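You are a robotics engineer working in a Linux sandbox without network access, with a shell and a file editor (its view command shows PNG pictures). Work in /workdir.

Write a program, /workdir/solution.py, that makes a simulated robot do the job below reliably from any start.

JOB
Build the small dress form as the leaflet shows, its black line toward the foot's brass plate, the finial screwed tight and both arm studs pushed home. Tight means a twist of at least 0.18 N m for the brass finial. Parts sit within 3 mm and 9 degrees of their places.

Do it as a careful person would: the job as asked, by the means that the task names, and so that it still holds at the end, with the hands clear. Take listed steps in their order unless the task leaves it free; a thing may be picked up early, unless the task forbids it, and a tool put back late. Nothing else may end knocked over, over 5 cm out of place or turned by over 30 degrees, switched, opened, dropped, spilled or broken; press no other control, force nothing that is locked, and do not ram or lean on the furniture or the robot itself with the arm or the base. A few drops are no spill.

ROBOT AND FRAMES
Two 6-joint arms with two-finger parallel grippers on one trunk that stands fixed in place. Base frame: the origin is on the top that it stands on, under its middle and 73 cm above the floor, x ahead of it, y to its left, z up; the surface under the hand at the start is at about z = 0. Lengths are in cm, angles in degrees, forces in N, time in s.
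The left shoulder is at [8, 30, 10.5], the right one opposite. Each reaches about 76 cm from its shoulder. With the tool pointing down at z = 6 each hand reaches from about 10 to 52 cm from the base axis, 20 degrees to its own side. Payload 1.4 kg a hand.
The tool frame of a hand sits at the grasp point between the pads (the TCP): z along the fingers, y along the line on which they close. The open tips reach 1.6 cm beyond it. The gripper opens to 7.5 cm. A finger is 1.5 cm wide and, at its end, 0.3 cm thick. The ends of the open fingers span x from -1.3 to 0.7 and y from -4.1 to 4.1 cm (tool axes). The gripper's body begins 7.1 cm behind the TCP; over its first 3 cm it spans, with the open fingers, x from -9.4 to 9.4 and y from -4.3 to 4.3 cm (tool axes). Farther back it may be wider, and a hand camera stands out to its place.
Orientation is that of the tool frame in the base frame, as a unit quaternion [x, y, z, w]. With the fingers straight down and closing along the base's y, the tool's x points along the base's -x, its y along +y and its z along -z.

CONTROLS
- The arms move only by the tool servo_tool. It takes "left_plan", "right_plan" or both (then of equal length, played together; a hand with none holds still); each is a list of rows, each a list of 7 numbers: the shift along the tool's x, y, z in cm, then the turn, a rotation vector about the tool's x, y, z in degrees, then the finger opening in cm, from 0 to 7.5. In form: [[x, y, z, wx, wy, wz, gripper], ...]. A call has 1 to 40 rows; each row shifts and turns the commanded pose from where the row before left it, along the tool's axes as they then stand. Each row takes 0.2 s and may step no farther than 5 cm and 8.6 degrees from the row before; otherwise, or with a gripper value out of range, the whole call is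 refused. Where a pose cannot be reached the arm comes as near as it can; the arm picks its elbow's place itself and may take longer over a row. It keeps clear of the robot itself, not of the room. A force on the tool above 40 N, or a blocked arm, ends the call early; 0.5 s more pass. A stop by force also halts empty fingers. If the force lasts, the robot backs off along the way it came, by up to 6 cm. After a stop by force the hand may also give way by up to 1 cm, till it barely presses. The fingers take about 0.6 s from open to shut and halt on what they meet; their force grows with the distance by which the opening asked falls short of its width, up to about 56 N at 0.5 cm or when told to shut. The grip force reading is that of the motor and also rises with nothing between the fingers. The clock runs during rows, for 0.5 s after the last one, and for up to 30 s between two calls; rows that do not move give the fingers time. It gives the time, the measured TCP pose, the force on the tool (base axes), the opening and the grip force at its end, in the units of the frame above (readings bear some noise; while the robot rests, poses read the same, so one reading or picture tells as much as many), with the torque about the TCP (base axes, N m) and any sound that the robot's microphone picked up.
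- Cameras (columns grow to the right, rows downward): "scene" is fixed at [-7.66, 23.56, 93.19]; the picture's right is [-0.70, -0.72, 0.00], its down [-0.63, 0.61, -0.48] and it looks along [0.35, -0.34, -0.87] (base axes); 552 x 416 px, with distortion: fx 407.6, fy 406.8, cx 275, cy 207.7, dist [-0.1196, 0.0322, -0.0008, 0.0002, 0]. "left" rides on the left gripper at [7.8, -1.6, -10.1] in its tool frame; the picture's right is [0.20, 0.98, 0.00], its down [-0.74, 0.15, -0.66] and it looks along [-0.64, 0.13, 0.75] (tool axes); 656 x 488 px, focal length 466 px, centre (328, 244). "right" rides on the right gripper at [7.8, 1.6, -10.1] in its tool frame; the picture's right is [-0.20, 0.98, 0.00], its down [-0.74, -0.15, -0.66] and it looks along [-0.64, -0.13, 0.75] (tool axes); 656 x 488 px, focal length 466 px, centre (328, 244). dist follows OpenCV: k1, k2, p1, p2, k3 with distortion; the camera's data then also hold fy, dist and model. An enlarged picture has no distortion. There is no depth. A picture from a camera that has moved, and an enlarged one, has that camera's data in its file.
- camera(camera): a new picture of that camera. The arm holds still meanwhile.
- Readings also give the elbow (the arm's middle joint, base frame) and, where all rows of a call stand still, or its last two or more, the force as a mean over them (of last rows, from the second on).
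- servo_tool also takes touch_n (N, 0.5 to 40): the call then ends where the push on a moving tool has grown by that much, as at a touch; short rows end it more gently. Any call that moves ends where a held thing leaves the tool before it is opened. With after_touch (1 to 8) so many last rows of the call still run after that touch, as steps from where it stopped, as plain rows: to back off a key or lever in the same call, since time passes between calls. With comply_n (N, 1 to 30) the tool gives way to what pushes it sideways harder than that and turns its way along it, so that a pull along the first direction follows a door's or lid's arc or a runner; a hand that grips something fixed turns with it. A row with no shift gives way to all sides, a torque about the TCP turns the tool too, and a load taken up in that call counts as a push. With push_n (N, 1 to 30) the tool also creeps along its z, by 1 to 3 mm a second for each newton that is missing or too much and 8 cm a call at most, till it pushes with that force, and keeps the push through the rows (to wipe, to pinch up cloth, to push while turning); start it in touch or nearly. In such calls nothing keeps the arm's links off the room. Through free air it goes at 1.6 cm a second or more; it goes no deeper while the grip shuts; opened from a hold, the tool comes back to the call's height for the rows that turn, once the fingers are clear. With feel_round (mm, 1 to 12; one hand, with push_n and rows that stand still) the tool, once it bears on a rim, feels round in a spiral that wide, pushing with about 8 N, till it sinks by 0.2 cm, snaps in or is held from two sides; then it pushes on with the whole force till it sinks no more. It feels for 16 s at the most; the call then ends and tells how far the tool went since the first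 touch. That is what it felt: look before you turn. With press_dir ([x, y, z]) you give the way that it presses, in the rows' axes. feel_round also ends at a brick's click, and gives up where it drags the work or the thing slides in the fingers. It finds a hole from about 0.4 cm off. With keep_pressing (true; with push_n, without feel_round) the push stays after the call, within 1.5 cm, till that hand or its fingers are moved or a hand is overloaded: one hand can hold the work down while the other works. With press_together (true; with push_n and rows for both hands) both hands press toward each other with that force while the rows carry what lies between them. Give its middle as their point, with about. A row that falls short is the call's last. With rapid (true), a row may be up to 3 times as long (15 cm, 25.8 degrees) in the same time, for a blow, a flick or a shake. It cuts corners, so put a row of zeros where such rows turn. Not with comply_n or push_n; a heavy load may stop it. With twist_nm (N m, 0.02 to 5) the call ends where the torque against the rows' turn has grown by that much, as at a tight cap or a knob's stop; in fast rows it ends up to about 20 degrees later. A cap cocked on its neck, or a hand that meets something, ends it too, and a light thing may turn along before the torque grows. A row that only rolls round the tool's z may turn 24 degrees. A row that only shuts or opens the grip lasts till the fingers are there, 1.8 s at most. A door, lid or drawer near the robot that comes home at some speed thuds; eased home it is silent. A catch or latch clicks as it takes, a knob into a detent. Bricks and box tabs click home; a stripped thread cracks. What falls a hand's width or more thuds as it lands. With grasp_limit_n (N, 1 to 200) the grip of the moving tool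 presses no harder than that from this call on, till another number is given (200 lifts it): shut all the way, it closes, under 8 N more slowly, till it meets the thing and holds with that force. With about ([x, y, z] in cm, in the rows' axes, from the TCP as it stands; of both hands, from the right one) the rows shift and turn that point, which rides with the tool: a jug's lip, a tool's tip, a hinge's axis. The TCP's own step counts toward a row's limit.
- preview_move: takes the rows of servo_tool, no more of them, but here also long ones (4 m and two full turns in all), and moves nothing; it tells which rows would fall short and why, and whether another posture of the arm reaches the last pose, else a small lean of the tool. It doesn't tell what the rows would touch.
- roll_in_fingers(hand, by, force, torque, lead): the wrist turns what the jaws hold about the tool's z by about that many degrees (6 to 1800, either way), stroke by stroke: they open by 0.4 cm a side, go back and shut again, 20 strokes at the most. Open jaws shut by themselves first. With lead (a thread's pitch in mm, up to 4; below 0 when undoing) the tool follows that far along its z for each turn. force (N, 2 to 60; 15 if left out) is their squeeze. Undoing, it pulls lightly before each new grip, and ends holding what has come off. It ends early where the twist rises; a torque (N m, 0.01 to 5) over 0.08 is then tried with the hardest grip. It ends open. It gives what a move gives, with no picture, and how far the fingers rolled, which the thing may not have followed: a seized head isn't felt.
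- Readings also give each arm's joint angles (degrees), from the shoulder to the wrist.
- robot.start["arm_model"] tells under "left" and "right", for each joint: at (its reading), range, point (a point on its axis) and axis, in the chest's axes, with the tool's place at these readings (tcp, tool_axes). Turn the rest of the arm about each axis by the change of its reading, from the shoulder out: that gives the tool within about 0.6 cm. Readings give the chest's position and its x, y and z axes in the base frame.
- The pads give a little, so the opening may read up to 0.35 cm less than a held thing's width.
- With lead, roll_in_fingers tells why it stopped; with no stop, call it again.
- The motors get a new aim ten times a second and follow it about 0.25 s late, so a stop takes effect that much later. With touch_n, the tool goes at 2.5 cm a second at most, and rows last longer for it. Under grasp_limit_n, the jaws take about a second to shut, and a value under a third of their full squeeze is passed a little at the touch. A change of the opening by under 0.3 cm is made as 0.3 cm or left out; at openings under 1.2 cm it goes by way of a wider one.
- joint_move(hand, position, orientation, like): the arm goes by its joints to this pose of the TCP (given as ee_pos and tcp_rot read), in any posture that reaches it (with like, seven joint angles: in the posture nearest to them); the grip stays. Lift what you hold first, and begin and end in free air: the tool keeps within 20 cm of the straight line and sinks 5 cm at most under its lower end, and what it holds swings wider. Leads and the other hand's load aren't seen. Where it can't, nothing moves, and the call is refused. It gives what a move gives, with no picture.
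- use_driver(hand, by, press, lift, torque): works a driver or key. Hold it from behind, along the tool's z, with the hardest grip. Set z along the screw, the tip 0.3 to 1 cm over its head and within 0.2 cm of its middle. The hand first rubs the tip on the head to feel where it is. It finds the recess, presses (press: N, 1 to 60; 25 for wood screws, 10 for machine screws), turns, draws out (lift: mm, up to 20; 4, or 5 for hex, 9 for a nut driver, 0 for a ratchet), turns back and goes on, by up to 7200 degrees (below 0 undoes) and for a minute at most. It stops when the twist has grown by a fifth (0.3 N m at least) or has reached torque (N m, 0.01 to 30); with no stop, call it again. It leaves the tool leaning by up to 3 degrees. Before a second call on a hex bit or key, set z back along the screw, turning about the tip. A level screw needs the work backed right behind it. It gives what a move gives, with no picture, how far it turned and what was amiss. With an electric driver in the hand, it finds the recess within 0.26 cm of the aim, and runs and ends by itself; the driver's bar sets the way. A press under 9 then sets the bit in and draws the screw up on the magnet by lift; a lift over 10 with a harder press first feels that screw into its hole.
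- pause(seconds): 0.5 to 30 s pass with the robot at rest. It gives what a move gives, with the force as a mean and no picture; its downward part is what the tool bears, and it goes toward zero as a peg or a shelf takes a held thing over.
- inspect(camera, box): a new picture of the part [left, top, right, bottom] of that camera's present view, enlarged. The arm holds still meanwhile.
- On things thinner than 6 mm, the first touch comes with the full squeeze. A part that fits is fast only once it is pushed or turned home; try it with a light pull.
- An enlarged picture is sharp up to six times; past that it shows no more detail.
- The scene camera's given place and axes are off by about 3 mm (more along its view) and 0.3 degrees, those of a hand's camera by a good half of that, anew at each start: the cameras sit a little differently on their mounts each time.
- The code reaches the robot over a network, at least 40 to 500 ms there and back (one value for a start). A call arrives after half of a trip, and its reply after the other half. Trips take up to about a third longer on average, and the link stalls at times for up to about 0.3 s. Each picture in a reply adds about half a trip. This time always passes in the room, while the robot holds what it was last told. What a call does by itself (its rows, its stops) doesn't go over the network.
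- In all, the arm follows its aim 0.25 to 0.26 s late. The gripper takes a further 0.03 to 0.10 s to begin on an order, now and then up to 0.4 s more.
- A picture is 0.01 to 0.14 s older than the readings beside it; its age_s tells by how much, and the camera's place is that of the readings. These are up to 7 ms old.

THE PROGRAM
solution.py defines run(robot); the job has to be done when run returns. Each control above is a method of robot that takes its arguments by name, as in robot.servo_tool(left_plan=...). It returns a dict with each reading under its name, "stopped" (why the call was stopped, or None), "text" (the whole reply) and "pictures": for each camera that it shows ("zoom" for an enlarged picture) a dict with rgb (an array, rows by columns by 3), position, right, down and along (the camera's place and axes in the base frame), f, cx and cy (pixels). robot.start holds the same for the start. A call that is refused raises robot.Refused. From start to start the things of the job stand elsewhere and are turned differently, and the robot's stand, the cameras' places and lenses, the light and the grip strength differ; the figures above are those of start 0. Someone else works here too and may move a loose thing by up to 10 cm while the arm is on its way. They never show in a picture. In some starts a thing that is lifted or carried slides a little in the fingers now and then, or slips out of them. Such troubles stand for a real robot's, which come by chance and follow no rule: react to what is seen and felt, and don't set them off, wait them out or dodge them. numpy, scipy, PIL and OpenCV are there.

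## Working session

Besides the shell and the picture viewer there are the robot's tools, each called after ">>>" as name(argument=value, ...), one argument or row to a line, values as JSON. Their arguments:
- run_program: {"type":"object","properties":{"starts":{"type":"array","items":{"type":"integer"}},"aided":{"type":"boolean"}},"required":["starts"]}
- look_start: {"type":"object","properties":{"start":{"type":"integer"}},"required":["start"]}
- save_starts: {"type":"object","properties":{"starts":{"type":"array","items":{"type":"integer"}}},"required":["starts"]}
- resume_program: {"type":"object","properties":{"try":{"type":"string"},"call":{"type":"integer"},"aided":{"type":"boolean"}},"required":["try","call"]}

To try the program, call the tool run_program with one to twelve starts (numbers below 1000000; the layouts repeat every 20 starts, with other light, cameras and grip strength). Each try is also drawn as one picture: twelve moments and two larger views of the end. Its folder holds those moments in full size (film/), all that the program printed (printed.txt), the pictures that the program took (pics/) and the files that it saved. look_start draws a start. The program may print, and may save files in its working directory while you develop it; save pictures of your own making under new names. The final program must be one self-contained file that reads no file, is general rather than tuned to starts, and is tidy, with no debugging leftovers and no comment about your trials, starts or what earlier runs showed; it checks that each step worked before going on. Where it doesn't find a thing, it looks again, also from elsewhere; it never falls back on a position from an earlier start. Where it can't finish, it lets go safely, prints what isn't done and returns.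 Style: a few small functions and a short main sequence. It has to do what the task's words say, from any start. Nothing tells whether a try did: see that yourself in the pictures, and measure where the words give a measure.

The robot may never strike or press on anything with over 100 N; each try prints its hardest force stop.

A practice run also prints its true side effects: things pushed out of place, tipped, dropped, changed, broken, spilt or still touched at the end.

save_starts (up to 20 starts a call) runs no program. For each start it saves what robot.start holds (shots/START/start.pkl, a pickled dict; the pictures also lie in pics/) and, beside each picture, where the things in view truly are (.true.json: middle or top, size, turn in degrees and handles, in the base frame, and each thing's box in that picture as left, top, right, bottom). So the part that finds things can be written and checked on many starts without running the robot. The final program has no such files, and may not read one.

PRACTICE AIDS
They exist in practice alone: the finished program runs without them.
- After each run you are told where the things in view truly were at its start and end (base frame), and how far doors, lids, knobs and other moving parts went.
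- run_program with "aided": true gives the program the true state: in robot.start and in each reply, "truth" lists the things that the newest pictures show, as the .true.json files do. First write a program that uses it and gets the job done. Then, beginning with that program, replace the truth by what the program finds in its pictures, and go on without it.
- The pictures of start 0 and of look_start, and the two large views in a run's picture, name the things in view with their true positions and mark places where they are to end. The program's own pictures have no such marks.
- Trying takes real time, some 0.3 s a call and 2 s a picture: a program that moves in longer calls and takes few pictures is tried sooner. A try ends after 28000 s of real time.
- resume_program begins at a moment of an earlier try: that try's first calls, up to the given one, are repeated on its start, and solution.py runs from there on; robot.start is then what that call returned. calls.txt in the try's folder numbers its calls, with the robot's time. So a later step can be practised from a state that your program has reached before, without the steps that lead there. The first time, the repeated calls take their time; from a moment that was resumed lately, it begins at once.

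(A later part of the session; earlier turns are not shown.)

>>> run_program(
  starts=[169,168,160,162,163,166,167,170,172,173,174,179],
)

```text
start 169: the program ran to its end; ended at 2725 s after 2268 calls; force stops 0; side effects: none; picture: runs/053_start169/film.png
truly, at the start (base frame, cm): black foot middle [38.6, -11.9, 1.7], turned 95.0 degrees; column middle [38.0, -32.6, 13.5], turned -107.0 degrees; turned stem middle [17.8, -52.0, 1.9], turned -29.0 degrees; hem plate middle [14.6, -7.2, 0.4], turned 65.0 degrees; hip section middle [49.6, 21.6, 1.8], turned 100.0 degrees; waist section middle [42.0, -50.7, 1.6], turned -144.0 degrees; rib section middle [9.5, 7.8, 1.0], turned -59.0 degrees; bust section middle [37.5, 13.8, 1.3], turned 167.0 degrees; shoulder section middle [37.3, 26.3, 1.7], turned -42.0 degrees; neck section middle [19.2, -23.8, 0.9], turned 145.0 degrees; neck plate middle [16.4, -38.1, 0.4], turned -73.0 degrees; arm stud middle [32.0, -28.8, 4.0], turned 73.0 degrees; arm stud middle [31.0, -32.4, 4.0], turned 73.0 degrees; brass finial middle [29.4, -47.5, 1.4], turned -146.0 degrees; parts holder middle [35.1, -31.7, 2.5], turned -107.0 degrees
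truly, at the end (base frame, cm): black foot middle [26.0, 0.9, 1.7], turned 78.0 degrees; turned stem middle [26.0, 0.9, 5.7], turned 132.0 degrees; hem plate middle [26.1, 0.9, 8.0], turned 79.0 degrees; hip section middle [25.8, 0.9, 10.2], turned 79.0 degrees; waist section middle [26.0, 0.9, 13.6], turned 80.0 degrees; rib section middle [26.2, 0.9, 16.2], turned 79.0 degrees; bust section middle [26.4, 0.9, 18.4], turned 79.0 degrees; shoulder section middle [26.2, 0.9, 21.4], turned 78.0 degrees; neck section middle [26.1, 0.9, 24.0], turned -177.0 degrees; neck plate middle [26.1, 0.9, 25.2], turned 14.0 degrees; arm stud middle [26.8, 4.7, 21.0], turned 168.0 degrees; arm stud middle [25.3, -2.8, 21.1], turned -12.0 degrees; brass finial middle [26.1, 0.9, 27.0], turned -64.0 degrees; parts holder middle [35.5, -31.5, 2.5], turned -109.0 degrees
TROUBLE 1 718 971.90 the bust is not where it was < thread fetch find_line locate
found again bust [43.18 16.19  0.  ] 0.00
The dress form is built.

start 168: the program ran to its end; ended at 2902 s after 2315 calls; force stops 0; side effects: none; picture: runs/053_start168/film.png
truly, at the start (base frame, cm): black foot middle [33.1, -7.3, 1.7], turned -172.0 degrees; column middle [44.6, -33.4, 13.5], turned -107.0 degrees; turned stem middle [55.2, -42.0, 1.9], turned -67.0 degrees; hem plate middle [47.8, 21.7, 0.4], turned -115.0 degrees; hip section middle [35.3, 27.5, 1.8], turned 89.0 degrees; waist section middle [22.8, -49.6, 1.6], turned 20.0 degrees; rib section middle [16.5, -4.2, 1.0], turned 124.0 degrees; bust section middle [13.9, 17.3, 1.3], turned -91.0 degrees; shoulder section middle [32.4, 14.9, 1.7], turned 107.0 degrees; neck section middle [39.1, -20.1, 0.9], turned -27.0 degrees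; neck plate middle [44.5, -52.2, 0.4], turned -15.0 degrees; arm stud middle [38.6, -29.6, 4.0], turned 73.0 degrees; arm stud middle [37.5, -33.2, 4.0], turned 73.0 degrees; brass finial middle [64.6, -39.9, 1.4], turned -178.0 degrees; parts holder middle [41.7, -32.5, 2.5], turned -107.0 degrees; dress form leaflet middle [63.6, -12.7, 13.3], turned -91.0 degrees
truly, at the end (base frame, cm): black foot middle [25.7, 2.7, 1.7], turned -100.0 degrees; turned stem middle [25.6, 2.8, 5.7], turned -30.0 degrees; hem plate middle [25.7, 2.7, 8.0], turned -100.0 degrees; hip section middle [25.9, 2.7, 10.1], turned -100.0 degrees; waist section middle [25.7, 2.7, 13.5], turned -99.0 degrees; rib section middle [25.5, 2.8, 16.1], turned -100.0 degrees; bust section middle [25.3, 2.8, 18.4], turned -100.0 degrees; shoulder section middle [25.5, 2.8, 21.4], turned -100.0 degrees; neck section middle [25.7, 2.7, 24.0], turned 64.0 degrees; neck plate middle [25.7, 2.7, 25.2], turned -132.0 degrees; arm stud middle [26.3, 6.5, 21.0], turned 170.0 degrees; arm stud middle [25.0, -1.0, 21.0], turned -10.0 degrees; brass finial middle [25.6, 2.7, 27.0], turned 126.0 degrees; parts holder middle [42.3, -32.4, 2.5], turned -108.0 degrees
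TROUBLE 1 240 390.00 the stem is not where it was < thread fetch take
found again stem [ 45.61 -44.41   0.  ] 0.00
The dress form is built.

start 160: the program ran to its end; ended at 3065 s after 2445 calls; force stops 0; side effects: none; picture: runs/053_start160/film.png
truly, at the start (base frame, cm): black foot middle [30.9, -14.8, 1.7], turned -86.0 degrees; column middle [44.6, -30.4, 13.5], turned -88.0 degrees; turned stem middle [32.9, 1.0, 1.9], turned -143.0 degrees; hem plate middle [18.3, 0.6, 0.4], turned 5.0 degrees; hip section middle [43.9, -0.6, 1.8], turned -45.0 degrees; waist section middle [49.5, -47.7, 1.6], turned 113.0 degrees; rib section middle [15.9, -17.2, 1.0], turned 27.0 degrees; bust section middle [12.7, 15.7, 1.3], turned -77.0 degrees; shoulder section middle [28.2, 21.3, 1.7], turned -120.0 degrees; neck section middle [47.9, -18.8, 0.9], turned 86.0 degrees; neck plate middle [34.4, -46.6, 0.4], turned -144.0 degrees; arm stud middle [37.7, -28.7, 4.0], turned 92.0 degrees; arm stud middle [37.9, -32.4, 4.0], turned 92.0 degrees; brass finial middle [64.4, -28.1, 1.4], turned 100.0 degrees; dress form leaflet middle [62.0, -1.0, 13.3], turned -93.0 degrees; parts holder middle [41.6, -30.5, 2.5], turned -88.0 degrees
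truly, at the end (base frame, cm): black foot middle [26.2, 2.1, 1.7], turned -99.0 degrees; turned stem middle [26.1, 2.1, 5.7], turned 35.0 degrees; hem plate middle [26.2, 2.1, 8.0], turned 81.0 degrees; hip section middle [26.4, 2.0, 10.1], turned -101.0 degrees; waist section middle [26.3, 2.1, 13.5], turned -99.0 degrees; rib section middle [26.0, 2.1, 16.1], turned -98.0 degrees; bust section middle [25.8, 2.2, 18.4], turned -100.0 degrees; shoulder section middle [26.0, 2.1, 21.4], turned -99.0 degrees; neck section middle [26.2, 2.1, 24.0], turned 154.0 degrees; neck plate middle [26.2, 2.0, 25.2], turned -20.0 degrees; arm stud middle [26.8, 5.9, 21.0], turned 170.0 degrees; arm stud middle [25.5, -1.6, 21.0], turned -9.0 degrees; brass finial middle [26.2, 2.1, 27.0], turned 25.0 degrees; parts holder middle [42.0, -30.3, 2.5], turned -90.0 degrees
The dress form is built.

start 162: the program ran to its end; ended at 2745 s after 2295 calls; force stops 0; side effects: none; picture: runs/053_start162/film.png
truly, at the start (base frame, cm): black foot middle [34.3, -14.5, 1.7], turned -91.0 degrees; column middle [46.5, -36.8, 13.5], turned -109.0 degrees; turned stem middle [23.0, -18.7, 1.9], turned -11.0 degrees; hem plate middle [21.3, 5.2, 0.4], turned -163.0 degrees; hip section middle [47.5, 20.8, 1.8], turned 103.0 degrees; waist section middle [11.0, -48.3, 1.6], turned 57.0 degrees; rib section middle [21.0, -4.6, 1.0], turned -20.0 degrees; bust section middle [31.3, 13.1, 1.3], turned 84.0 degrees; shoulder section middle [33.9, 1.8, 1.7], turned 15.0 degrees; neck section middle [32.4, -50.8, 0.9], turned 29.0 degrees; arm stud middle [40.7, -32.8, 4.0], turned 71.0 degrees; arm stud middle [39.5, -36.4, 4.0], turned 71.0 degrees; brass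 finial middle [43.5, -47.2, 1.4], turned -173.0 degrees; parts holder middle [43.7, -35.8, 2.5], turned -109.0 degrees; dress form leaflet middle [63.6, -15.7, 13.3], turned -91.0 degrees
truly, at the end (base frame, cm): black foot middle [25.7, -2.3, 1.7], turned -104.0 degrees; turned stem middle [25.7, -2.3, 5.7], turned -35.0 degrees; hem plate middle [25.7, -2.3, 8.0], turned 74.0 degrees; hip section middle [25.9, -2.4, 10.1], turned -106.0 degrees; waist section middle [25.7, -2.3, 13.5], turned -106.0 degrees; rib section middle [25.5, -2.3, 16.1], turned -104.0 degrees; bust section middle [25.3, -2.2, 18.4], turned -105.0 degrees; shoulder section middle [25.5, -2.3, 21.4], turned -105.0 degrees; neck section middle [25.7, -2.3, 24.0], turned 65.0 degrees; neck plate middle [25.7, -2.3, 25.2], turned 122.0 degrees; arm stud middle [26.6, 1.4, 21.0], turned 168.0 degrees; arm stud middle [24.7, -6.0, 21.0], turned -15.0 degrees; brass finial middle [25.7, -2.3, 27.0], turned 126.0 degrees; parts holder middle [44.4, -35.7, 2.5], turned -112.0 degrees
TROUBLE 1 339 499.40 no free way for the right arm < thread fetch take close_on travel route
The dress form is built.

start 163: the program ran to its end; ended at 2437 s after 2159 calls; force stops 0; side effects: none; picture: runs/053_start163/film.png
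truly, at the start (base frame, cm): black foot middle [36.0, 11.1, 1.7], turned -177.0 degrees; column middle [46.7, -5.7, 13.5], turned -88.0 degrees; turned stem middle [10.0, -1.5, 1.9], turned 114.0 degrees; hem plate middle [15.6, 21.6, 0.4], turned -102.0 degrees; hip section middle [27.5, 43.6, 1.8], turned 77.0 degrees; waist section middle [40.1, -20.1, 1.6], turned -34.0 degrees; rib section middle [41.7, 26.4, 1.0], turned 43.0 degrees; bust section middle [13.0, 43.5, 1.3], turned -98.0 degrees; shoulder section middle [42.4, 50.9, 1.7], turned -34.0 degrees; neck section middle [46.1, 11.9, 0.9], turned 178.0 degrees; neck plate middle [15.9, 3.2, 0.4], turned -87.0 degrees; arm stud middle [39.8, -4.1, 4.0], turned 92.0 degrees; arm stud middle [40.0, -7.8, 4.0], turned 92.0 degrees; brass finial middle [34.0, -3.7, 1.4], turned 16.0 degrees; dress form leaflet middle [62.5, 21.1, 13.3], turned -94.0 degrees; parts holder middle [43.7, -5.8, 2.5], turned -88.0 degrees
truly, at the end (base frame, cm): black foot middle [22.1, 4.1, 1.7], turned 108.0 degrees; hem plate middle [22.1, 4.1, 8.0], turned -71.0 degrees; hip section middle [21.9, 4.1, 10.2], turned 109.0 degrees; waist section middle [22.1, 4.1, 13.6], turned 108.0 degrees; rib section middle [22.3, 4.2, 16.2], turned 108.0 degrees; bust section middle [22.6, 4.3, 18.4], turned 109.0 degrees; shoulder section middle [22.3, 4.2, 21.4], turned 109.0 degrees; neck section middle [22.2, 4.1, 24.0], turned 164.0 degrees; neck plate middle [22.2, 4.1, 25.2], turned -88.0 degrees; arm stud middle [20.9, 7.7, 21.0], turned 19.0 degrees; brass finial middle [22.1, 4.1, 27.0], turned 9.0 degrees
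TROUBLE 1 370 491.40 the left arm cannot go that way < thread fetch bring take close_on settle play
TROUBLE 2 490 629.80 the hip is not where it was < thread fetch find_line locate
found again hip [26.82 52.3   0.  ] 0.00
line hip True -1 -0.03
The dress form is built.

start 166: the program ran to its end; ended at 670 s after 527 calls; force stops 0; side effects: fm column is still touched; picture: runs/053_start166/film.png
truly, at the start (base frame, cm): black foot middle [33.3, 13.4, 1.7], turned -73.0 degrees; column middle [32.0, -12.0, 13.5], turned -90.0 degrees; turned stem middle [35.8, 0.0, 1.9], turned 169.0 degrees; hem plate middle [10.8, 11.1, 0.4], turned -137.0 degrees; hip section middle [51.5, 43.2, 1.8], turned 142.0 degrees; waist section middle [14.2, -14.1, 1.6], turned 105.0 degrees; rib section middle [47.7, 13.3, 1.0], turned -12.0 degrees; bust section middle [18.0, 22.6, 1.3], turned -52.0 degrees; shoulder section middle [28.3, 36.4, 1.7], turned -163.0 degrees; neck section middle [41.8, -17.4, 0.9], turned -55.0 degrees; arm stud middle [25.1, -10.1, 4.0], turned 90.0 degrees; arm stud middle [25.2, -13.9, 4.0], turned 90.0 degrees; brass finial middle [41.4, -2.7, 1.4], turned 65.0 degrees; parts holder middle [29.0, -12.0, 2.5], turned -90.0 degrees; dress form leaflet middle [63.5, 10.7, 13.3], turned -91.0 degrees
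truly, at the end (base frame, cm): black foot middle [20.8, 2.0, 1.7], turned -97.0 degrees; column middle [26.3, -39.3, 49.6], turned 159.0 degrees; turned stem middle [35.8, 0.0, 1.9], turned 169.0 degrees; hem plate middle [10.8, 11.1, 0.4], turned -137.0 degrees; hip section middle [51.5, 43.2, 1.8], turned 142.0 degrees; waist section middle [14.2, -14.2, 1.6], turned 105.0 degrees; rib section middle [47.7, 13.3, 1.0], turned -12.0 degrees; bust section middle [18.0, 22.6, 1.3], turned -52.0 degrees; shoulder section middle [28.3, 36.4, 1.7], turned -163.0 degrees; neck section middle [41.8, -17.4, 0.9], turned -55.0 degrees; neck plate middle [33.2, -31.9, 0.4], turned 100.0 degrees; arm stud middle [25.2, -9.8, 4.0], turned 96.0 degrees; arm stud middle [25.1, -13.5, 4.0], turned 97.0 degrees; brass finial middle [41.4, -2.7, 1.4], turned 65.0 degrees
ate go play
   ! right 425.40 ['stopped in row 8 (right hand): the arm was blocked (hand on something outside); the commanded pose is now the measured one']
TROUBLE 3 301 425.40 right arm: stopped in row 8 (right hand): the arm was blocked (hand on something outside); the commanded pose is now the measured one < set_column seat_load lower go play
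   ! right 469.50 ['stopped in row 8 (right hand): the arm was blocked (hand on something outside); the commanded pose is now the measured one']
TROUBLE 4 343 469.50 right arm: stopped in row 8 (right hand): the arm was blocked (hand on something outside); the commanded pose is now the measured one < set_column seat_load lower go play
   ! right 519.60 ['stopped in row 8 (right hand): the arm was blocked (hand on something outside); the commanded pose is now the measured one']
TROUBLE 5 389 519.60 right arm: stopped in row 8 (right hand): the arm was blocked (hand on something outside); the commanded pose is now the measured one < set_column seat_load lower go play
   ! right 564.80 ['stopped in row 8 (right hand): the arm was blocked (hand on something outside); the commanded pose is now the measured one']
TROUBLE 6 431 564.80 right arm: stopped in row 8 (right hand): the arm was blocked (hand on something outside); the commanded pose is now the measured one < set_column seat_load lower go play
   ! right 609.90 ['stopped in row 8 (right hand): the arm was blocked (hand on something outside); the commanded pose is now the measured one']
TROUBLE 7 473 609.90 right arm: stopped in row 8 (right hand): the arm was blocked (hand on something outside); the commanded pose is now the measured one < set_column seat_load lower go play
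   ! right 654.50 ['stopped in row 8 (right hand): the arm was blocked (hand on something outside); the commanded pose is now the measured one']
TROUBLE 8 515 654.50 right arm: stopped in row 8 (right hand): the arm was blocked (hand on something outside); the commanded pose is now the measured one < set_column seat_load lower go play
Stopped: right arm: stopped in row 8 (right hand): the arm was blocked (hand on something outside); the commanded pose is now the measured one. Not done: set the column, thread the stem, thread the hem plate, thread the hip, thread the waist, thread the rib, thread the bust, thread the shoulder, thread the neck, thread the neck plate, start the finial, tighten the finial, push stud 1 home, push stud 2 home, leave the holder at its place, stand the form upright.

start 167: the program ran to its end; ended at 2784 s after 2251 calls; force stops 0; side effects: none; picture: runs/053_start167/film.png
truly, at the start (base frame, cm): black foot middle [35.1, 9.3, 1.7], turned 178.0 degrees; column middle [42.1, -4.9, 13.5], turned -85.0 degrees; turned stem middle [33.4, 29.1, 1.9], turned -134.0 degrees; hem plate middle [4.2, 15.2, 0.4], turned 164.0 degrees; hip section middle [22.2, 18.7, 1.8], turned -98.0 degrees; waist section middle [19.0, -29.3, 1.6], turned 149.0 degrees; rib section middle [23.4, -1.2, 1.0], turned -87.0 degrees; bust section middle [24.7, 40.5, 1.3], turned 33.0 degrees; shoulder section middle [35.9, 37.7, 1.7], turned 48.0 degrees; neck section middle [33.3, -17.8, 0.9], turned 18.0 degrees; neck plate middle [26.2, -11.6, 0.4], turned -130.0 degrees; arm stud middle [35.2, -3.7, 4.0], turned 95.0 degrees; arm stud middle [35.5, -7.4, 4.0], turned 95.0 degrees; brass finial middle [49.6, -18.7, 1.4], turned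 76.0 degrees; parts holder middle [39.1, -5.2, 2.5], turned -85.0 degrees; dress form leaflet middle [59.1, 9.4, 13.3], turned -91.0 degrees
truly, at the end (base frame, cm): black foot middle [20.0, 1.7, 1.7], turned 102.0 degrees; turned stem middle [20.0, 1.7, 5.7], turned -155.0 degrees; hem plate middle [20.0, 1.7, 8.0], turned 104.0 degrees; hip section middle [19.8, 1.6, 10.1], turned 104.0 degrees; waist section middle [20.0, 1.6, 13.5], turned 102.0 degrees; rib section middle [20.2, 1.7, 16.1], turned 103.0 degrees; bust section middle [20.4, 1.8, 18.4], turned 103.0 degrees; shoulder section middle [20.2, 1.7, 21.4], turned 103.0 degrees; neck section middle [20.0, 1.6, 24.0], turned 20.0 degrees; neck plate middle [20.0, 1.6, 25.2], turned -158.0 degrees; arm stud middle [19.2, 5.4, 21.0], turned -167.0 degrees; arm stud middle [20.9, -2.0, 21.0], turned 13.0 degrees; brass finial middle [20.0, 1.7, 27.0], turned 17.0 degrees
The dress form is built.

start 170: the program ran to its end; ended at 2786 s after 2452 calls; force stops 4, the hardest at 46 N; side effects: none; picture: runs/053_start170/film.png
truly, at the start (base frame, cm): black foot middle [44.3, 10.8, 1.7], turned -153.0 degrees; column middle [29.0, -5.0, 13.5], turned -135.0 degrees; turned stem middle [8.6, 4.7, 1.9], turned -72.0 degrees; hem plate middle [33.1, 23.3, 0.4], turned 47.0 degrees; hip section middle [42.4, 33.3, 1.8], turned -53.0 degrees; waist section middle [17.8, -11.5, 1.6], turned 42.0 degrees; rib section middle [24.8, 13.7, 1.0], turned -18.0 degrees; bust section middle [30.1, 51.4, 1.3], turned -95.0 degrees; shoulder section middle [60.3, 21.2, 1.7], turned -22.0 degrees; neck section middle [39.0, -2.6, 0.9], turned 108.0 degrees; neck plate middle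 [16.3, 1.2, 0.4], turned -1.0 degrees; arm stud middle [25.5, 1.2, 4.0], turned 45.0 degrees; arm stud middle [22.9, -1.5, 4.0], turned 45.0 degrees; brass finial middle [31.7, -21.3, 1.4], turned -42.0 degrees; parts holder middle [26.9, -2.8, 2.5], turned -135.0 degrees; dress form leaflet middle [58.9, -3.6, 13.3], turned -136.0 degrees
truly, at the end (base frame, cm): black foot middle [34.1, 14.2, 1.7], turned 120.0 degrees; turned stem middle [34.0, 14.2, 5.7], turned 23.0 degrees; hem plate middle [34.1, 14.2, 8.0], turned 118.0 degrees; hip section middle [33.9, 14.1, 10.1], turned 118.0 degrees; waist section middle [34.0, 14.2, 13.5], turned 117.0 degrees; rib section middle [34.3, 14.3, 16.1], turned 119.0 degrees; bust section middle [34.4, 14.4, 18.4], turned 118.0 degrees; shoulder section middle [34.2, 14.3, 21.4], turned 118.0 degrees; neck section middle [34.0, 14.3, 24.0], turned 63.0 degrees; neck plate middle [34.0, 14.3, 25.2], turned 64.0 degrees; arm stud middle [32.2, 17.6, 21.0], turned 28.0 degrees; arm stud middle [35.8, 10.9, 21.1], turned 28.0 degrees; brass finial middle [34.1, 14.2, 27.0], turned -106.0 degrees
TROUBLE 1 149 266.60 the hem plate is not where it was < place_foot bring take close_on locate
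found again hem plate [33.65 17.76  0.  ] 0.00
   ! right 815.50 ['stopped in row 9 (right hand): the force on the tool passed its limit at 40 N (the readings are from after the stop); the commanded pose is now the 
TROUBLE 2 620 815.50 right arm: stopped in row 9 (right hand): the force on the tool passed its limit at 40 N (the readings are from after the stop); the commanded pose is now the measured one < thread fetch find_line vantage travel play
   ! left 1392.00 ['stopped in row 1 (left hand): the force on the tool passed its limit at 40 N (the readings are from after the stop); the commanded pose is now the m
TROUBLE 3 1108 1392.80 left arm: stopped in row 1 (left hand): the force on the tool passed its limit at 40 N (the readings are from after the stop); the commanded pose is now the measured one < thread fetch take close_on shut_on jaws play
   ! left 1420.30 ['stopped in row 1 (left hand): the force on the tool passed its limit at 46 N (the readings are from after the stop); the commanded pose is now the m
TROUBLE 4 1142 1421.10 left arm: stopped in row 1 (left hand): the force on the tool passed its limit at 46 N (the readings are from after the stop); the commanded pose is now the measured one < thread fetch take close_on shut_on jaws play
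   ! left 1448.00 ['stopped in row 1 (left hand): the force on the tool passed its limit at 43 N (the readings are from after the stop); the commanded pose is now the m
TROUBLE 5 1176 1448.80 left arm: stopped in row 1 (left hand): the force on the tool passed its limit at 43 N (the readings are from after the stop); the commanded pose is now the measured one < thread fetch take close_on shut_on jaws play
   ! right 2439.80 ['the right forearm leant on something, up to 18 N', 'stopped in row 24 (right hand): the arm was blocked; the commanded pose is now the measured one'
TROUBLE 6 2134 2439.80 right arm: stopped in row 24 (right hand): the arm was blocked; the commanded pose is now the measured one < fit_stud start_stud fetch bring take draw_out pull vantage travel play
The dress form is built.

start 172: the program ran to its end; ended at 2939 s after 2413 calls; force stops 0; side effects: fm arm1 is still touched; picture: runs/053_start172/film.png
truly, at the start (base frame, cm): black foot middle [35.2, 14.7, 1.7], turned 12.0 degrees; column middle [34.4, -7.4, 13.5], turned -125.0 degrees; turned stem middle [43.7, -8.8, 1.9], turned -120.0 degrees; hem plate middle [26.9, 35.9, 0.4], turned -135.0 degrees; hip section middle [46.5, 49.8, 1.8], turned -153.0 degrees; waist section middle [60.0, -18.9, 1.6], turned -76.0 degrees; rib section middle [40.7, 29.9, 1.0], turned 76.0 degrees; bust section middle [9.7, 45.8, 1.3], turned -166.0 degrees; shoulder section middle [23.3, 47.7, 1.7], turned -140.0 degrees; neck section middle [30.4, -16.9, 0.9], turned -128.0 degrees; neck plate middle [16.8, 2.2, 0.4], turned -129.0 degrees; arm stud middle [29.9, -2.0, 4.0], turned 55.0 degrees; arm stud middle [27.8, -5.1, 4.0], turned 55.0 degrees; brass finial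 middle [19.9, -16.9, 1.4], turned -141.0 degrees; parts holder middle [32.0, -5.7, 2.5], turned -125.0 degrees; dress form leaflet middle [64.1, 15.3, 13.3], turned -89.0 degrees
truly, at the end (base frame, cm): black foot middle [21.7, 2.3, 1.7], turned 115.0 degrees; turned stem middle [21.7, 2.5, 5.7], turned -60.0 degrees; hem plate middle [21.8, 2.6, 8.0], turned 113.0 degrees; hip section middle [21.7, 2.6, 10.2], turned 113.0 degrees; waist section middle [21.8, 2.8, 13.6], turned 113.0 degrees; rib section middle [22.1, 3.0, 16.1], turned 113.0 degrees; bust section middle [22.3, 3.2, 18.4], turned 113.0 degrees; shoulder section middle [22.1, 3.3, 21.4], turned 113.0 degrees; neck section middle [22.0, 3.3, 24.0], turned -47.0 degrees; neck plate middle [22.0, 3.4, 25.2], turned -170.0 degrees; arm stud middle [30.1, -1.8, 4.0], turned 111.0 degrees; arm stud middle [30.9, -41.8, 42.3], turned 9.0 degrees; brass finial middle [22.1, 3.4, 27.0], turned -138.0 degrees
TROUBLE 1 114 209.30 the neck plate is not where it was < place_foot bring take close_on locate
found again neck plate [10.05  5.76  0.  ] 0.00
TROUBLE 2 740 987.80 the bust is not where it was < thread fetch find_line locate
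found again bust [ 9.64 45.25  0.  ] 0.00
TROUBLE 3 2066 2505.90 stud 1 does not go into its hole < fit_stud start_stud
TROUBLE 4 2355 2897.70 stud 1 does not go into its hole < fit_stud start_stud
TROUBLE 5 2363 2900.50 no place to put the stud 1 down < recover put_aside
TROUBLE 6 2371 2904.80 no place to put the stud 1 down < recover put_aside
TROUBLE 7 2379 2909.20 no place to put the stud 1 down < recover put_aside
TROUBLE 8 2387 2913.50 no place to put the stud 1 down < recover put_aside
TROUBLE 9 2395 2917.90 no place to put the stud 1 down < recover put_aside
TROUBLE 10 2403 2922.40 no place to put the stud 1 down < recover put_aside
Stopped: no place to put the stud 1 down. Not done: push stud 1 home, push stud 2 home, leave the holder at its place, stand the form upright.

start 173: the program ran to its end; ended at 3144 s after 2081 calls; force stops 0; side effects: none; picture: runs/053_start173/film.png
truly, at the start (base frame, cm): black foot middle [22.0, -1.8, 1.7], turned -77.0 degrees; column middle [32.9, -24.1, 13.5], turned -94.0 degrees; turned stem middle [55.0, -36.2, 1.9], turned 54.0 degrees; hem plate middle [13.9, 15.0, 0.4], turned -7.0 degrees; hip section middle [37.8, 31.8, 1.8], turned -140.0 degrees; waist section middle [28.7, -44.8, 1.6], turned -148.0 degrees; rib section middle [46.2, -16.6, 1.0], turned -110.0 degrees; bust section middle [18.3, 33.0, 1.3], turned 156.0 degrees; neck plate middle [42.2, -34.5, 0.4], turned 83.0 degrees; arm stud middle [26.3, -21.7, 4.0], turned 86.0 degrees; arm stud middle [26.0, -25.5, 4.0], turned 86.0 degrees; brass finial middle [43.2, -27.8, 1.4], turned 24.0 degrees; parts holder middle [29.9, -23.9, 2.5], turned -94.0 degrees; dress form leaflet middle [61.8, 7.6, 13.3], turned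 -90.0 degrees
truly, at the end (base frame, cm): black foot middle [26.3, 3.8, 1.7], turned -96.0 degrees; column middle [26.3, 3.8, 14.1], turned -95.0 degrees; turned stem middle [26.2, 3.8, 5.7], turned 91.0 degrees; hem plate middle [26.3, 3.8, 8.0], turned -93.0 degrees; hip section middle [26.5, 3.7, 10.1], turned -96.0 degrees; waist section middle [26.3, 3.8, 13.5], turned -97.0 degrees; rib section middle [26.1, 3.8, 16.1], turned -97.0 degrees; bust section middle [25.9, 3.8, 18.4], turned -97.0 degrees; shoulder section middle [26.1, 3.8, 21.4], turned -97.0 degrees; neck section middle [26.3, 3.8, 24.0], turned 92.0 degrees; neck plate middle [26.3, 3.8, 25.2], turned 91.0 degrees; arm stud middle [26.7, 7.5, 21.0], turned 173.0 degrees; arm stud middle [25.8, 0.0, 21.0], turned -7.0 degrees; brass finial middle [26.3, 3.8, 27.0], turned -26.0 degrees; parts holder middle [30.2, -24.7, 2.5], turned -96.0 degrees
TROUBLE 1 1827 2799.50 right arm: a move fell short < fit_stud start_stud watch_foot vantage travel play
The dress form is built.

start 174: the program ran to its end; ended at 2460 s after 2130 calls; force stops 0; side effects: none; picture: runs/053_start174/film.png
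truly, at the start (base frame, cm): black foot middle [32.8, -5.3, 1.7], turned -88.0 degrees; column middle [40.1, -20.5, 13.5], turned -87.0 degrees; turned stem middle [49.6, -46.1, 1.9], turned 169.0 degrees; hem plate middle [46.1, 1.4, 0.4], turned -75.0 degrees; hip section middle [18.1, 7.8, 1.8], turned 143.0 degrees; waist section middle [30.9, -35.7, 1.6], turned -107.0 degrees; rib section middle [14.1, 20.9, 1.0], turned -47.0 degrees; bust section middle [15.1, -11.1, 1.3], turned -165.0 degrees; shoulder section middle [38.0, 24.2, 1.7], turned 112.0 degrees; neck section middle [50.6, -40.1, 0.9], turned -14.0 degrees; neck plate middle [21.8, -20.7, 0.4], turned 22.0 degrees; arm stud middle [33.2, -19.0, 4.0], turned 93.0 degrees; brass finial middle [21.2, -33.9, 1.4], turned 95.0 degrees; parts holder middle [37.1, -20.7, 2.5], turned -87.0 degrees; dress form leaflet middle [63.6, -1.2, 13.3], turned -90.0 degrees
truly, at the end (base frame, cm): black foot middle [30.0, -0.2, 1.7], turned -72.0 degrees; turned stem middle [30.0, -0.2, 5.7], turned -89.0 degrees; hem plate middle [30.1, -0.2, 8.0], turned -70.0 degrees; hip section middle [30.2, -0.1, 10.2], turned -74.0 degrees; waist section middle [30.0, -0.1, 13.5], turned -73.0 degrees; rib section middle [29.8, -0.2, 16.1], turned -72.0 degrees; bust section middle [29.7, -0.2, 18.4], turned -72.0 degrees; shoulder section middle [29.9, -0.2, 21.4], turned -72.0 degrees; neck section middle [30.0, -0.1, 24.0], turned 77.0 degrees; neck plate middle [30.0, -0.1, 25.2], turned 87.0 degrees; arm stud middle [28.8, 3.5, 21.1], turned -162.0 degrees; arm stud middle [31.2, -3.8, 21.0], turned 18.0 degrees; brass finial middle [30.0, -0.2, 27.0], turned -95.0 degrees; parts holder middle [37.5,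 -20.2, 2.5], turned -87.0 degrees
The dress form is built.

start 179: the program ran to its end; ended at 3204 s after 2329 calls; force stops 0; side effects: none; picture: runs/053_start179/film.png
truly, at the start (base frame, cm): black foot middle [39.7, 1.6, 1.7], turned 109.0 degrees; column middle [36.9, -23.4, 13.5], turned -69.0 degrees; turned stem middle [31.8, -49.2, 1.9], turned 171.0 degrees; hem plate middle [18.6, -14.0, 0.4], turned 102.0 degrees; hip section middle [49.1, 29.9, 1.8], turned -163.0 degrees; waist section middle [55.9, -44.0, 1.6], turned 175.0 degrees; rib section middle [15.5, 19.7, 1.0], turned -15.0 degrees; shoulder section middle [43.5, 16.7, 1.7], turned -106.0 degrees; neck section middle [26.0, -4.6, 0.9], turned 107.0 degrees; neck plate middle [46.4, -26.4, 0.4], turned 65.0 degrees; arm stud middle [29.9, -24.2, 4.0], turned 111.0 degrees; brass finial middle [45.8, -11.0, 1.4], turned -31.0 degrees; parts holder middle [34.1, -24.5, 2.5], turned -69.0 degrees; dress form leaflet middle [63.7, -7.8, 13.3], turned -90.0 degrees
truly, at the end (base frame, cm): black foot middle [26.2, 7.0, 1.7], turned 113.0 degrees; turned stem middle [26.3, 7.0, 5.7], turned -151.0 degrees; hem plate middle [26.3, 7.0, 8.0], turned 112.0 degrees; hip section middle [26.1, 6.9, 10.1], turned 114.0 degrees; waist section middle [26.2, 7.0, 13.5], turned 111.0 degrees; rib section middle [26.4, 7.1, 16.1], turned 113.0 degrees; bust section middle [26.6, 7.1, 18.4], turned 113.0 degrees; shoulder section middle [26.3, 7.1, 21.4], turned 113.0 degrees; neck section middle [26.3, 7.0, 24.0], turned 60.0 degrees; neck plate middle [26.3, 7.0, 25.2], turned 47.0 degrees; arm stud middle [24.7, 10.5, 21.0], turned -157.0 degrees; brass finial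 middle [26.3, 7.0, 27.0], turned -72.0 degrees; parts holder middle [34.1, -25.1, 2.5], turned -69.0 degrees
The dress form is built.
```

```bash
cd /workdir; rm -rf /tmp/src053; cp -r src /tmp/src053; cp solution.py /tmp/solution053.py; grep -v "blob\|^seen" runs/053_start166/log.txt | cut -c1-220 | head -120
```

```text
missing []
mount left 0.66 [ 0.11 -0.22 -0.1 ]
sight left 3 3 [-0.37  0.12  0.21  0.28 -0.28  3.72 -0.39 -0.06 -0.03]
mount left 0.63 [ 0.12 -0.23 -0.12]
sight left 6 6 [-0.37  0.15  0.2   0.42 -0.44  4.11 -0.32 -0.31 -0.07]
sight left 11 11 [-0.4   0.04  0.27  0.67 -0.54  4.09 -0.22 -0.45 -0.09]
sight left 14 14 [-0.34 -0.1   0.22  0.98 -0.28  4.16 -0.05 -0.51 -0.07]
sight left 17 17 [ 0.02  0.05  0.04  0.99 -0.14  4.6  -0.14 -0.47 -0.08]
sight left 20 20 [-0.03  0.07  0.03  0.99 -0.17  4.53 -0.16 -0.46 -0.07]
sight left 22 22 [-0.18  0.04  0.15  0.91 -0.15  4.43 -0.08 -0.42 -0.06]
mount right 0.62 [ 0.12 -0.18 -0.01]
sight right 7 7 [ 0.05  0.21  0.35  0.34 -2.42 -0.45 -0.24 -0.15 -0.05]
mount right 0.60 [ 0.11 -0.18 -0.  ]
sight right 9 9 [-0.83  0.37  0.32 -0.41 -2.49 -1.39 -0.77 -0.28  0.01]
sight right 13 13 [-1.01  0.39  0.4  -0.61 -2.34 -1.78 -0.94 -0.3  -0.  ]
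sight right 21 21 [-1.01  0.41  0.33 -0.55 -2.36 -1.87 -0.93 -0.33 -0.01]
sight right 23 23 [-0.84  0.68 -0.1  -0.19 -2.84 -1.64 -0.54 -0.46  0.11]
sight right 25 25 [-0.82  0.69 -0.17 -0.11 -2.89 -1.6  -0.5  -0.45  0.11]
sight right 30 30 [-0.86  0.69 -0.06 -0.25 -2.96 -1.57 -0.45 -0.46  0.14]
CK 01 107 176.00
site 6.21 [20.  2.] -96.00
move foot left 1.00 1.08 inf [20.  2.]
locate 1 foot 0.72 0.58 [-0.09 -0.07 -0.08] [-0.17  0.86 -0.43]
   settle 0.52 0.98
   settle 0.14 0.30
   settle 0.13 0.84
at [ 0.08 -0.08 -0.06] [ 0.54  0.63 -0.07] [ 0.23  0.59  0.43 -0.13  0.34  0.4 ]
shut foot 3.39
hold 2 foot 0.83 0.63 3.39 [-0.02  0.04  0.02] [-0.32  1.1   0.17]
locate 3 foot 0.75 0.61 [0.01 0.1  0.19] [ 0.04  1.06 -0.33]
CK 02 147 248.30
locate 4 holder 0.48 0.62 [-0.04  0.02 -0.  ] [ 0.3   1.03 -1.01]
locate 5 holder 0.41 0.51 [ 0.13 -0.06 -0.03] [ 0.21  0.92 -4.82]
   settle 0.48 0.76
   settle 0.21 0.11
   settle 0.10 0.19
at [ 0.05 -0.09  0.01] [ 0.08 -0.12  0.12] [ 0.12  0.17  0.65 -0.56  0.51  0.39]
shut column 0.93
vantage left holder 4.11 [-49.22   0.85 130.1    0.45  20.56  27.77]
locate 6 holder 0.50 0.83 [-0.13 -0.03  0.15] [-0.75  1.02  2.07]
locate 7 holder 0.57 0.86 [ 0.01  0.03 -0.02] [-0.89  0.54  0.61]
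drawn column left 1.06 moved -0.02
locate 8 holder 0.60 0.92 [ 0.07 -0.   -0.  ] [-0.96  0.51  0.12]
drawn column left 2.52 moved -0.03
locate 9 holder 0.59 0.93 [0.01 0.   0.01] [-0.97  0.51  0.01]
drawn column left 3.54 moved -0.02
hold 10 column 0.58 0.31 0.93 [ 0.12  0.77 -0.13] [ 0.5   0.33 -0.37]
CK took column 189 301.20
join right column [[-1, 1], [-1, -1], [1, 1], [1, -1]] 48.79
vantage left foot 4.05 [-15.29 -59.74 132.1   77.43  41.95 -37.73]
  tri 11 column 0.63 0.29 [-0.02  0.09 -0.02  0.12 -0.04 -0.24]
  tri 12 column 0.50 0.39 [-0.29 -0.52 -0.46 -0.35  0.42  0.09]
  tri 13 column 0.54 0.34 [ 0.29 -0.25 -0.27 -0.47  0.32  0.17]
  tri 14 foot 0.00 0.00 [0. 0. 0. 0. 0. 0.]
  tri 15 foot 0.76 0.97 [ 0.41  0.23 -0.23  0.34  1.64 -0.06]
  tri 16 foot 0.68 0.52 [0.07 0.13 0.01 0.36 1.49 0.26]
   settle 1.37 2.61
   settle 0.10 0.11
  mate [ 0.57 -0.49 -0.12] [-10.22  -9.25   0.06]
  mate [ 0.04  0.1  -0.51] [-10.81  -9.41  -0.36]
  mate [ 0.01  0.05 -0.51] [-10.68  -9.43  -0.79]
  mate [-0.03  0.09 -1.82] [ 0.06 -0.47 -1.01]
swung column 6 [0.42 0.37 0.33 0.41 0.48 0.47 0.65 0.58 0.46 0.32 0.32]
  tri 17 column 0.62 0.17 [-0.12 -0.12 -0.45 -0.61  1.02 -0.63]
  tri 18 column 0.36 0.29 [-0.31 -0.04  0.17  1.06 -0.12 -0.43]
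  tri 19 column 0.37 0.24 [-0.02  0.01  0.04  0.83 -0.2  -0.44]
  tri 20 foot 0.74 0.44 [ 0.17 -0.   -0.06  0.44  1.42  0.24]
  tri 21 foot 0.68 0.52 [0.07 0.13 0.01 0.36 1.49 0.26]
joined column 0
  lower [ 0.39 -0.07 -0.29] [-2.1  -6.64 -1.22]
   ! right 341.40 ['stopped in row 8 (right hand): the arm was blocked (hand on something outside); the commanded pose is now the measured one']
TROUBLE 1 221 341.40 right arm: stopped in row 8 (right hand): the arm was blocked (hand on something outside); the commanded pose is now the measured one < set_column seat_load lower go play
join right column [[-1, 1], [-1, -1], [1, 1], [1, -1]] 42.84
vantage left foot 4.13 [-20.89 -67.35 133.22  76.12  38.07 -48.7 ]
  tri 22 column 0.57 0.30 [ 0.18  0.92  0.5   0.7   0.14 -0.08]
  tri 23 column 0.52 0.39 [-0.29 -0.77 -0.59  2.88 -2.62 -0.47]
  tri 24 column 0.57 0.36 [ 0.48 -0.35 -0.4   3.03 -2.55 -0.37]
  tri 25 foot 0.00 0.00 [0. 0. 0. 0. 0. 0.]
  tri 26 foot 0.76 0.97 [ 0.47  0.39 -0.2   0.45  1.62 -0.81]
  tri 27 foot 0.75 0.44 [ 0.16  0.11  0.03  0.45  1.44 -0.39]
   settle 1.64 3.05
   settle 0.06 0.17
  mate [ 0.64 -0.46 -0.12] [-9.99 -9.08 -0.1 ]
  mate [ 0.11  0.07 -0.58] [-10.44  -9.52  -0.4 ]
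  mate [ 0.08  0.06 -0.59] [-10.62  -9.62  -0.85]
   ! right 381.40 ['stopped in row 9 (right hand): the arm was blocked (hand on something outside); the commanded pose is now the measured one']
TROUBLE 2 259 381.40 right arm: stopped in row 9 (right hand): the arm was blocked (hand on something outside); the commanded pose is now the measured one < set_column join mate go play
join right column [[-1, 1], [-1, -1], [1, 1], [1, -1]] 41.33
vantage left foot 4.23 [-27.22 -57.06 130.74  72.84  33.06 -27.48]
  tri 28 column 0.58 0.32 [ 0.05  0.2  -0.22  0.01 -0.18 -0.01]
  tri 29 column 0.49 0.39 [-0.36 -0.88 -0.51  2.02 -1.89 -0.66]
  tri 30 column 0.53 0.36 [ 0.39 -0.38 -0.33  2.11 -1.94 -0.53]
  tri 31 foot 0.00 0.00 [0. 0. 0. 0. 0. 0.]
  tri 32 foot 0.75 0.85 [ 0.45  0.55 -0.18  0.44  1.63 -0.88]
  tri 33 foot 0.74 0.56 [ 0.14  0.    0.06  0.33  1.58 -0.33]
   settle 1.68 3.04
   settle 0.06 0.16
  mate [ 0.65 -0.45 -0.12] [-10.18  -9.34  -0.27]
  mate [ 0.15  0.16 -0.61] [-10.14  -9.43  -0.38]
  mate [ 0.09  0.09 -0.59] [-10.55  -9.68  -0.9 ]
  mate [-0.03  0.09 -1.34] [-0.31 -0.48 -1.48]
  tri 34 column 0.55 0.23 [-0.15 -0.79 -0.   -0.24  0.21 -0.06]
  tri 35 column 0.54 0.32 [-0.47 -0.34 -0.26  2.61 -1.83  0.62]
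  tri 36 column 0.59 0.29 [ 0.21 -0.22 -0.23  2.54 -1.85  0.2 ]
  tri 37 foot 0.79 0.36 [ 0.29 -0.05 -0.05  0.41  1.4  -0.59]
  tri 38 foot 0.74 0.81 [ 0.51  0.05 -0.39  0.39  1.44 -0.86]
  tri 39 foot 0.74 0.56 [ 0.14  0.    0.06  0.33  1.58 -0.33]
joined column 0
  lower [0.06 0.04 0.56] [-1.79 -0.37 -1.46]
   ! right 425.40 ['stopped in row 8 (right hand): the arm was blocked (hand on something outside); the commanded pose is now the measured one']
TROUBLE 3 301 425.40 right arm: stopped in row 8 (right hand): the arm was blocked (hand on something outside); the commanded pose is now the measured one < set_column seat_load lower go play
join right column [[-1, 1], [-1, -1], [1, 1], [1, -1]] 42.20
vantage left foot 3.78 [-63.56 -68.81 140.46  57.69   3.54 -82.36]
  tri 40 column 0.57 0.31 [ 0.08  0.44  0.06 -0.09 -0.18 -0.11]
  tri 41 column 0.50 0.38 [-0.6  -0.48 -0.27  2.44 -1.62 -0.36]
  tri 42 column 0.58 0.35 [ 0.48 -0.28 -0.34  2.47 -1.94 -0.18]
  tri 43 foot 0.00 0.00 [0. 0. 0. 0. 0. 0.]
  tri 44 foot 0.75 0.97 [ 0.66  0.36 -0.32  0.62  1.27 -0.92]
  tri 45 foot 0.77 0.38 [ 0.33  0.07 -0.02  0.46  1.42 -0.61]
   settle 1.63 2.78
```

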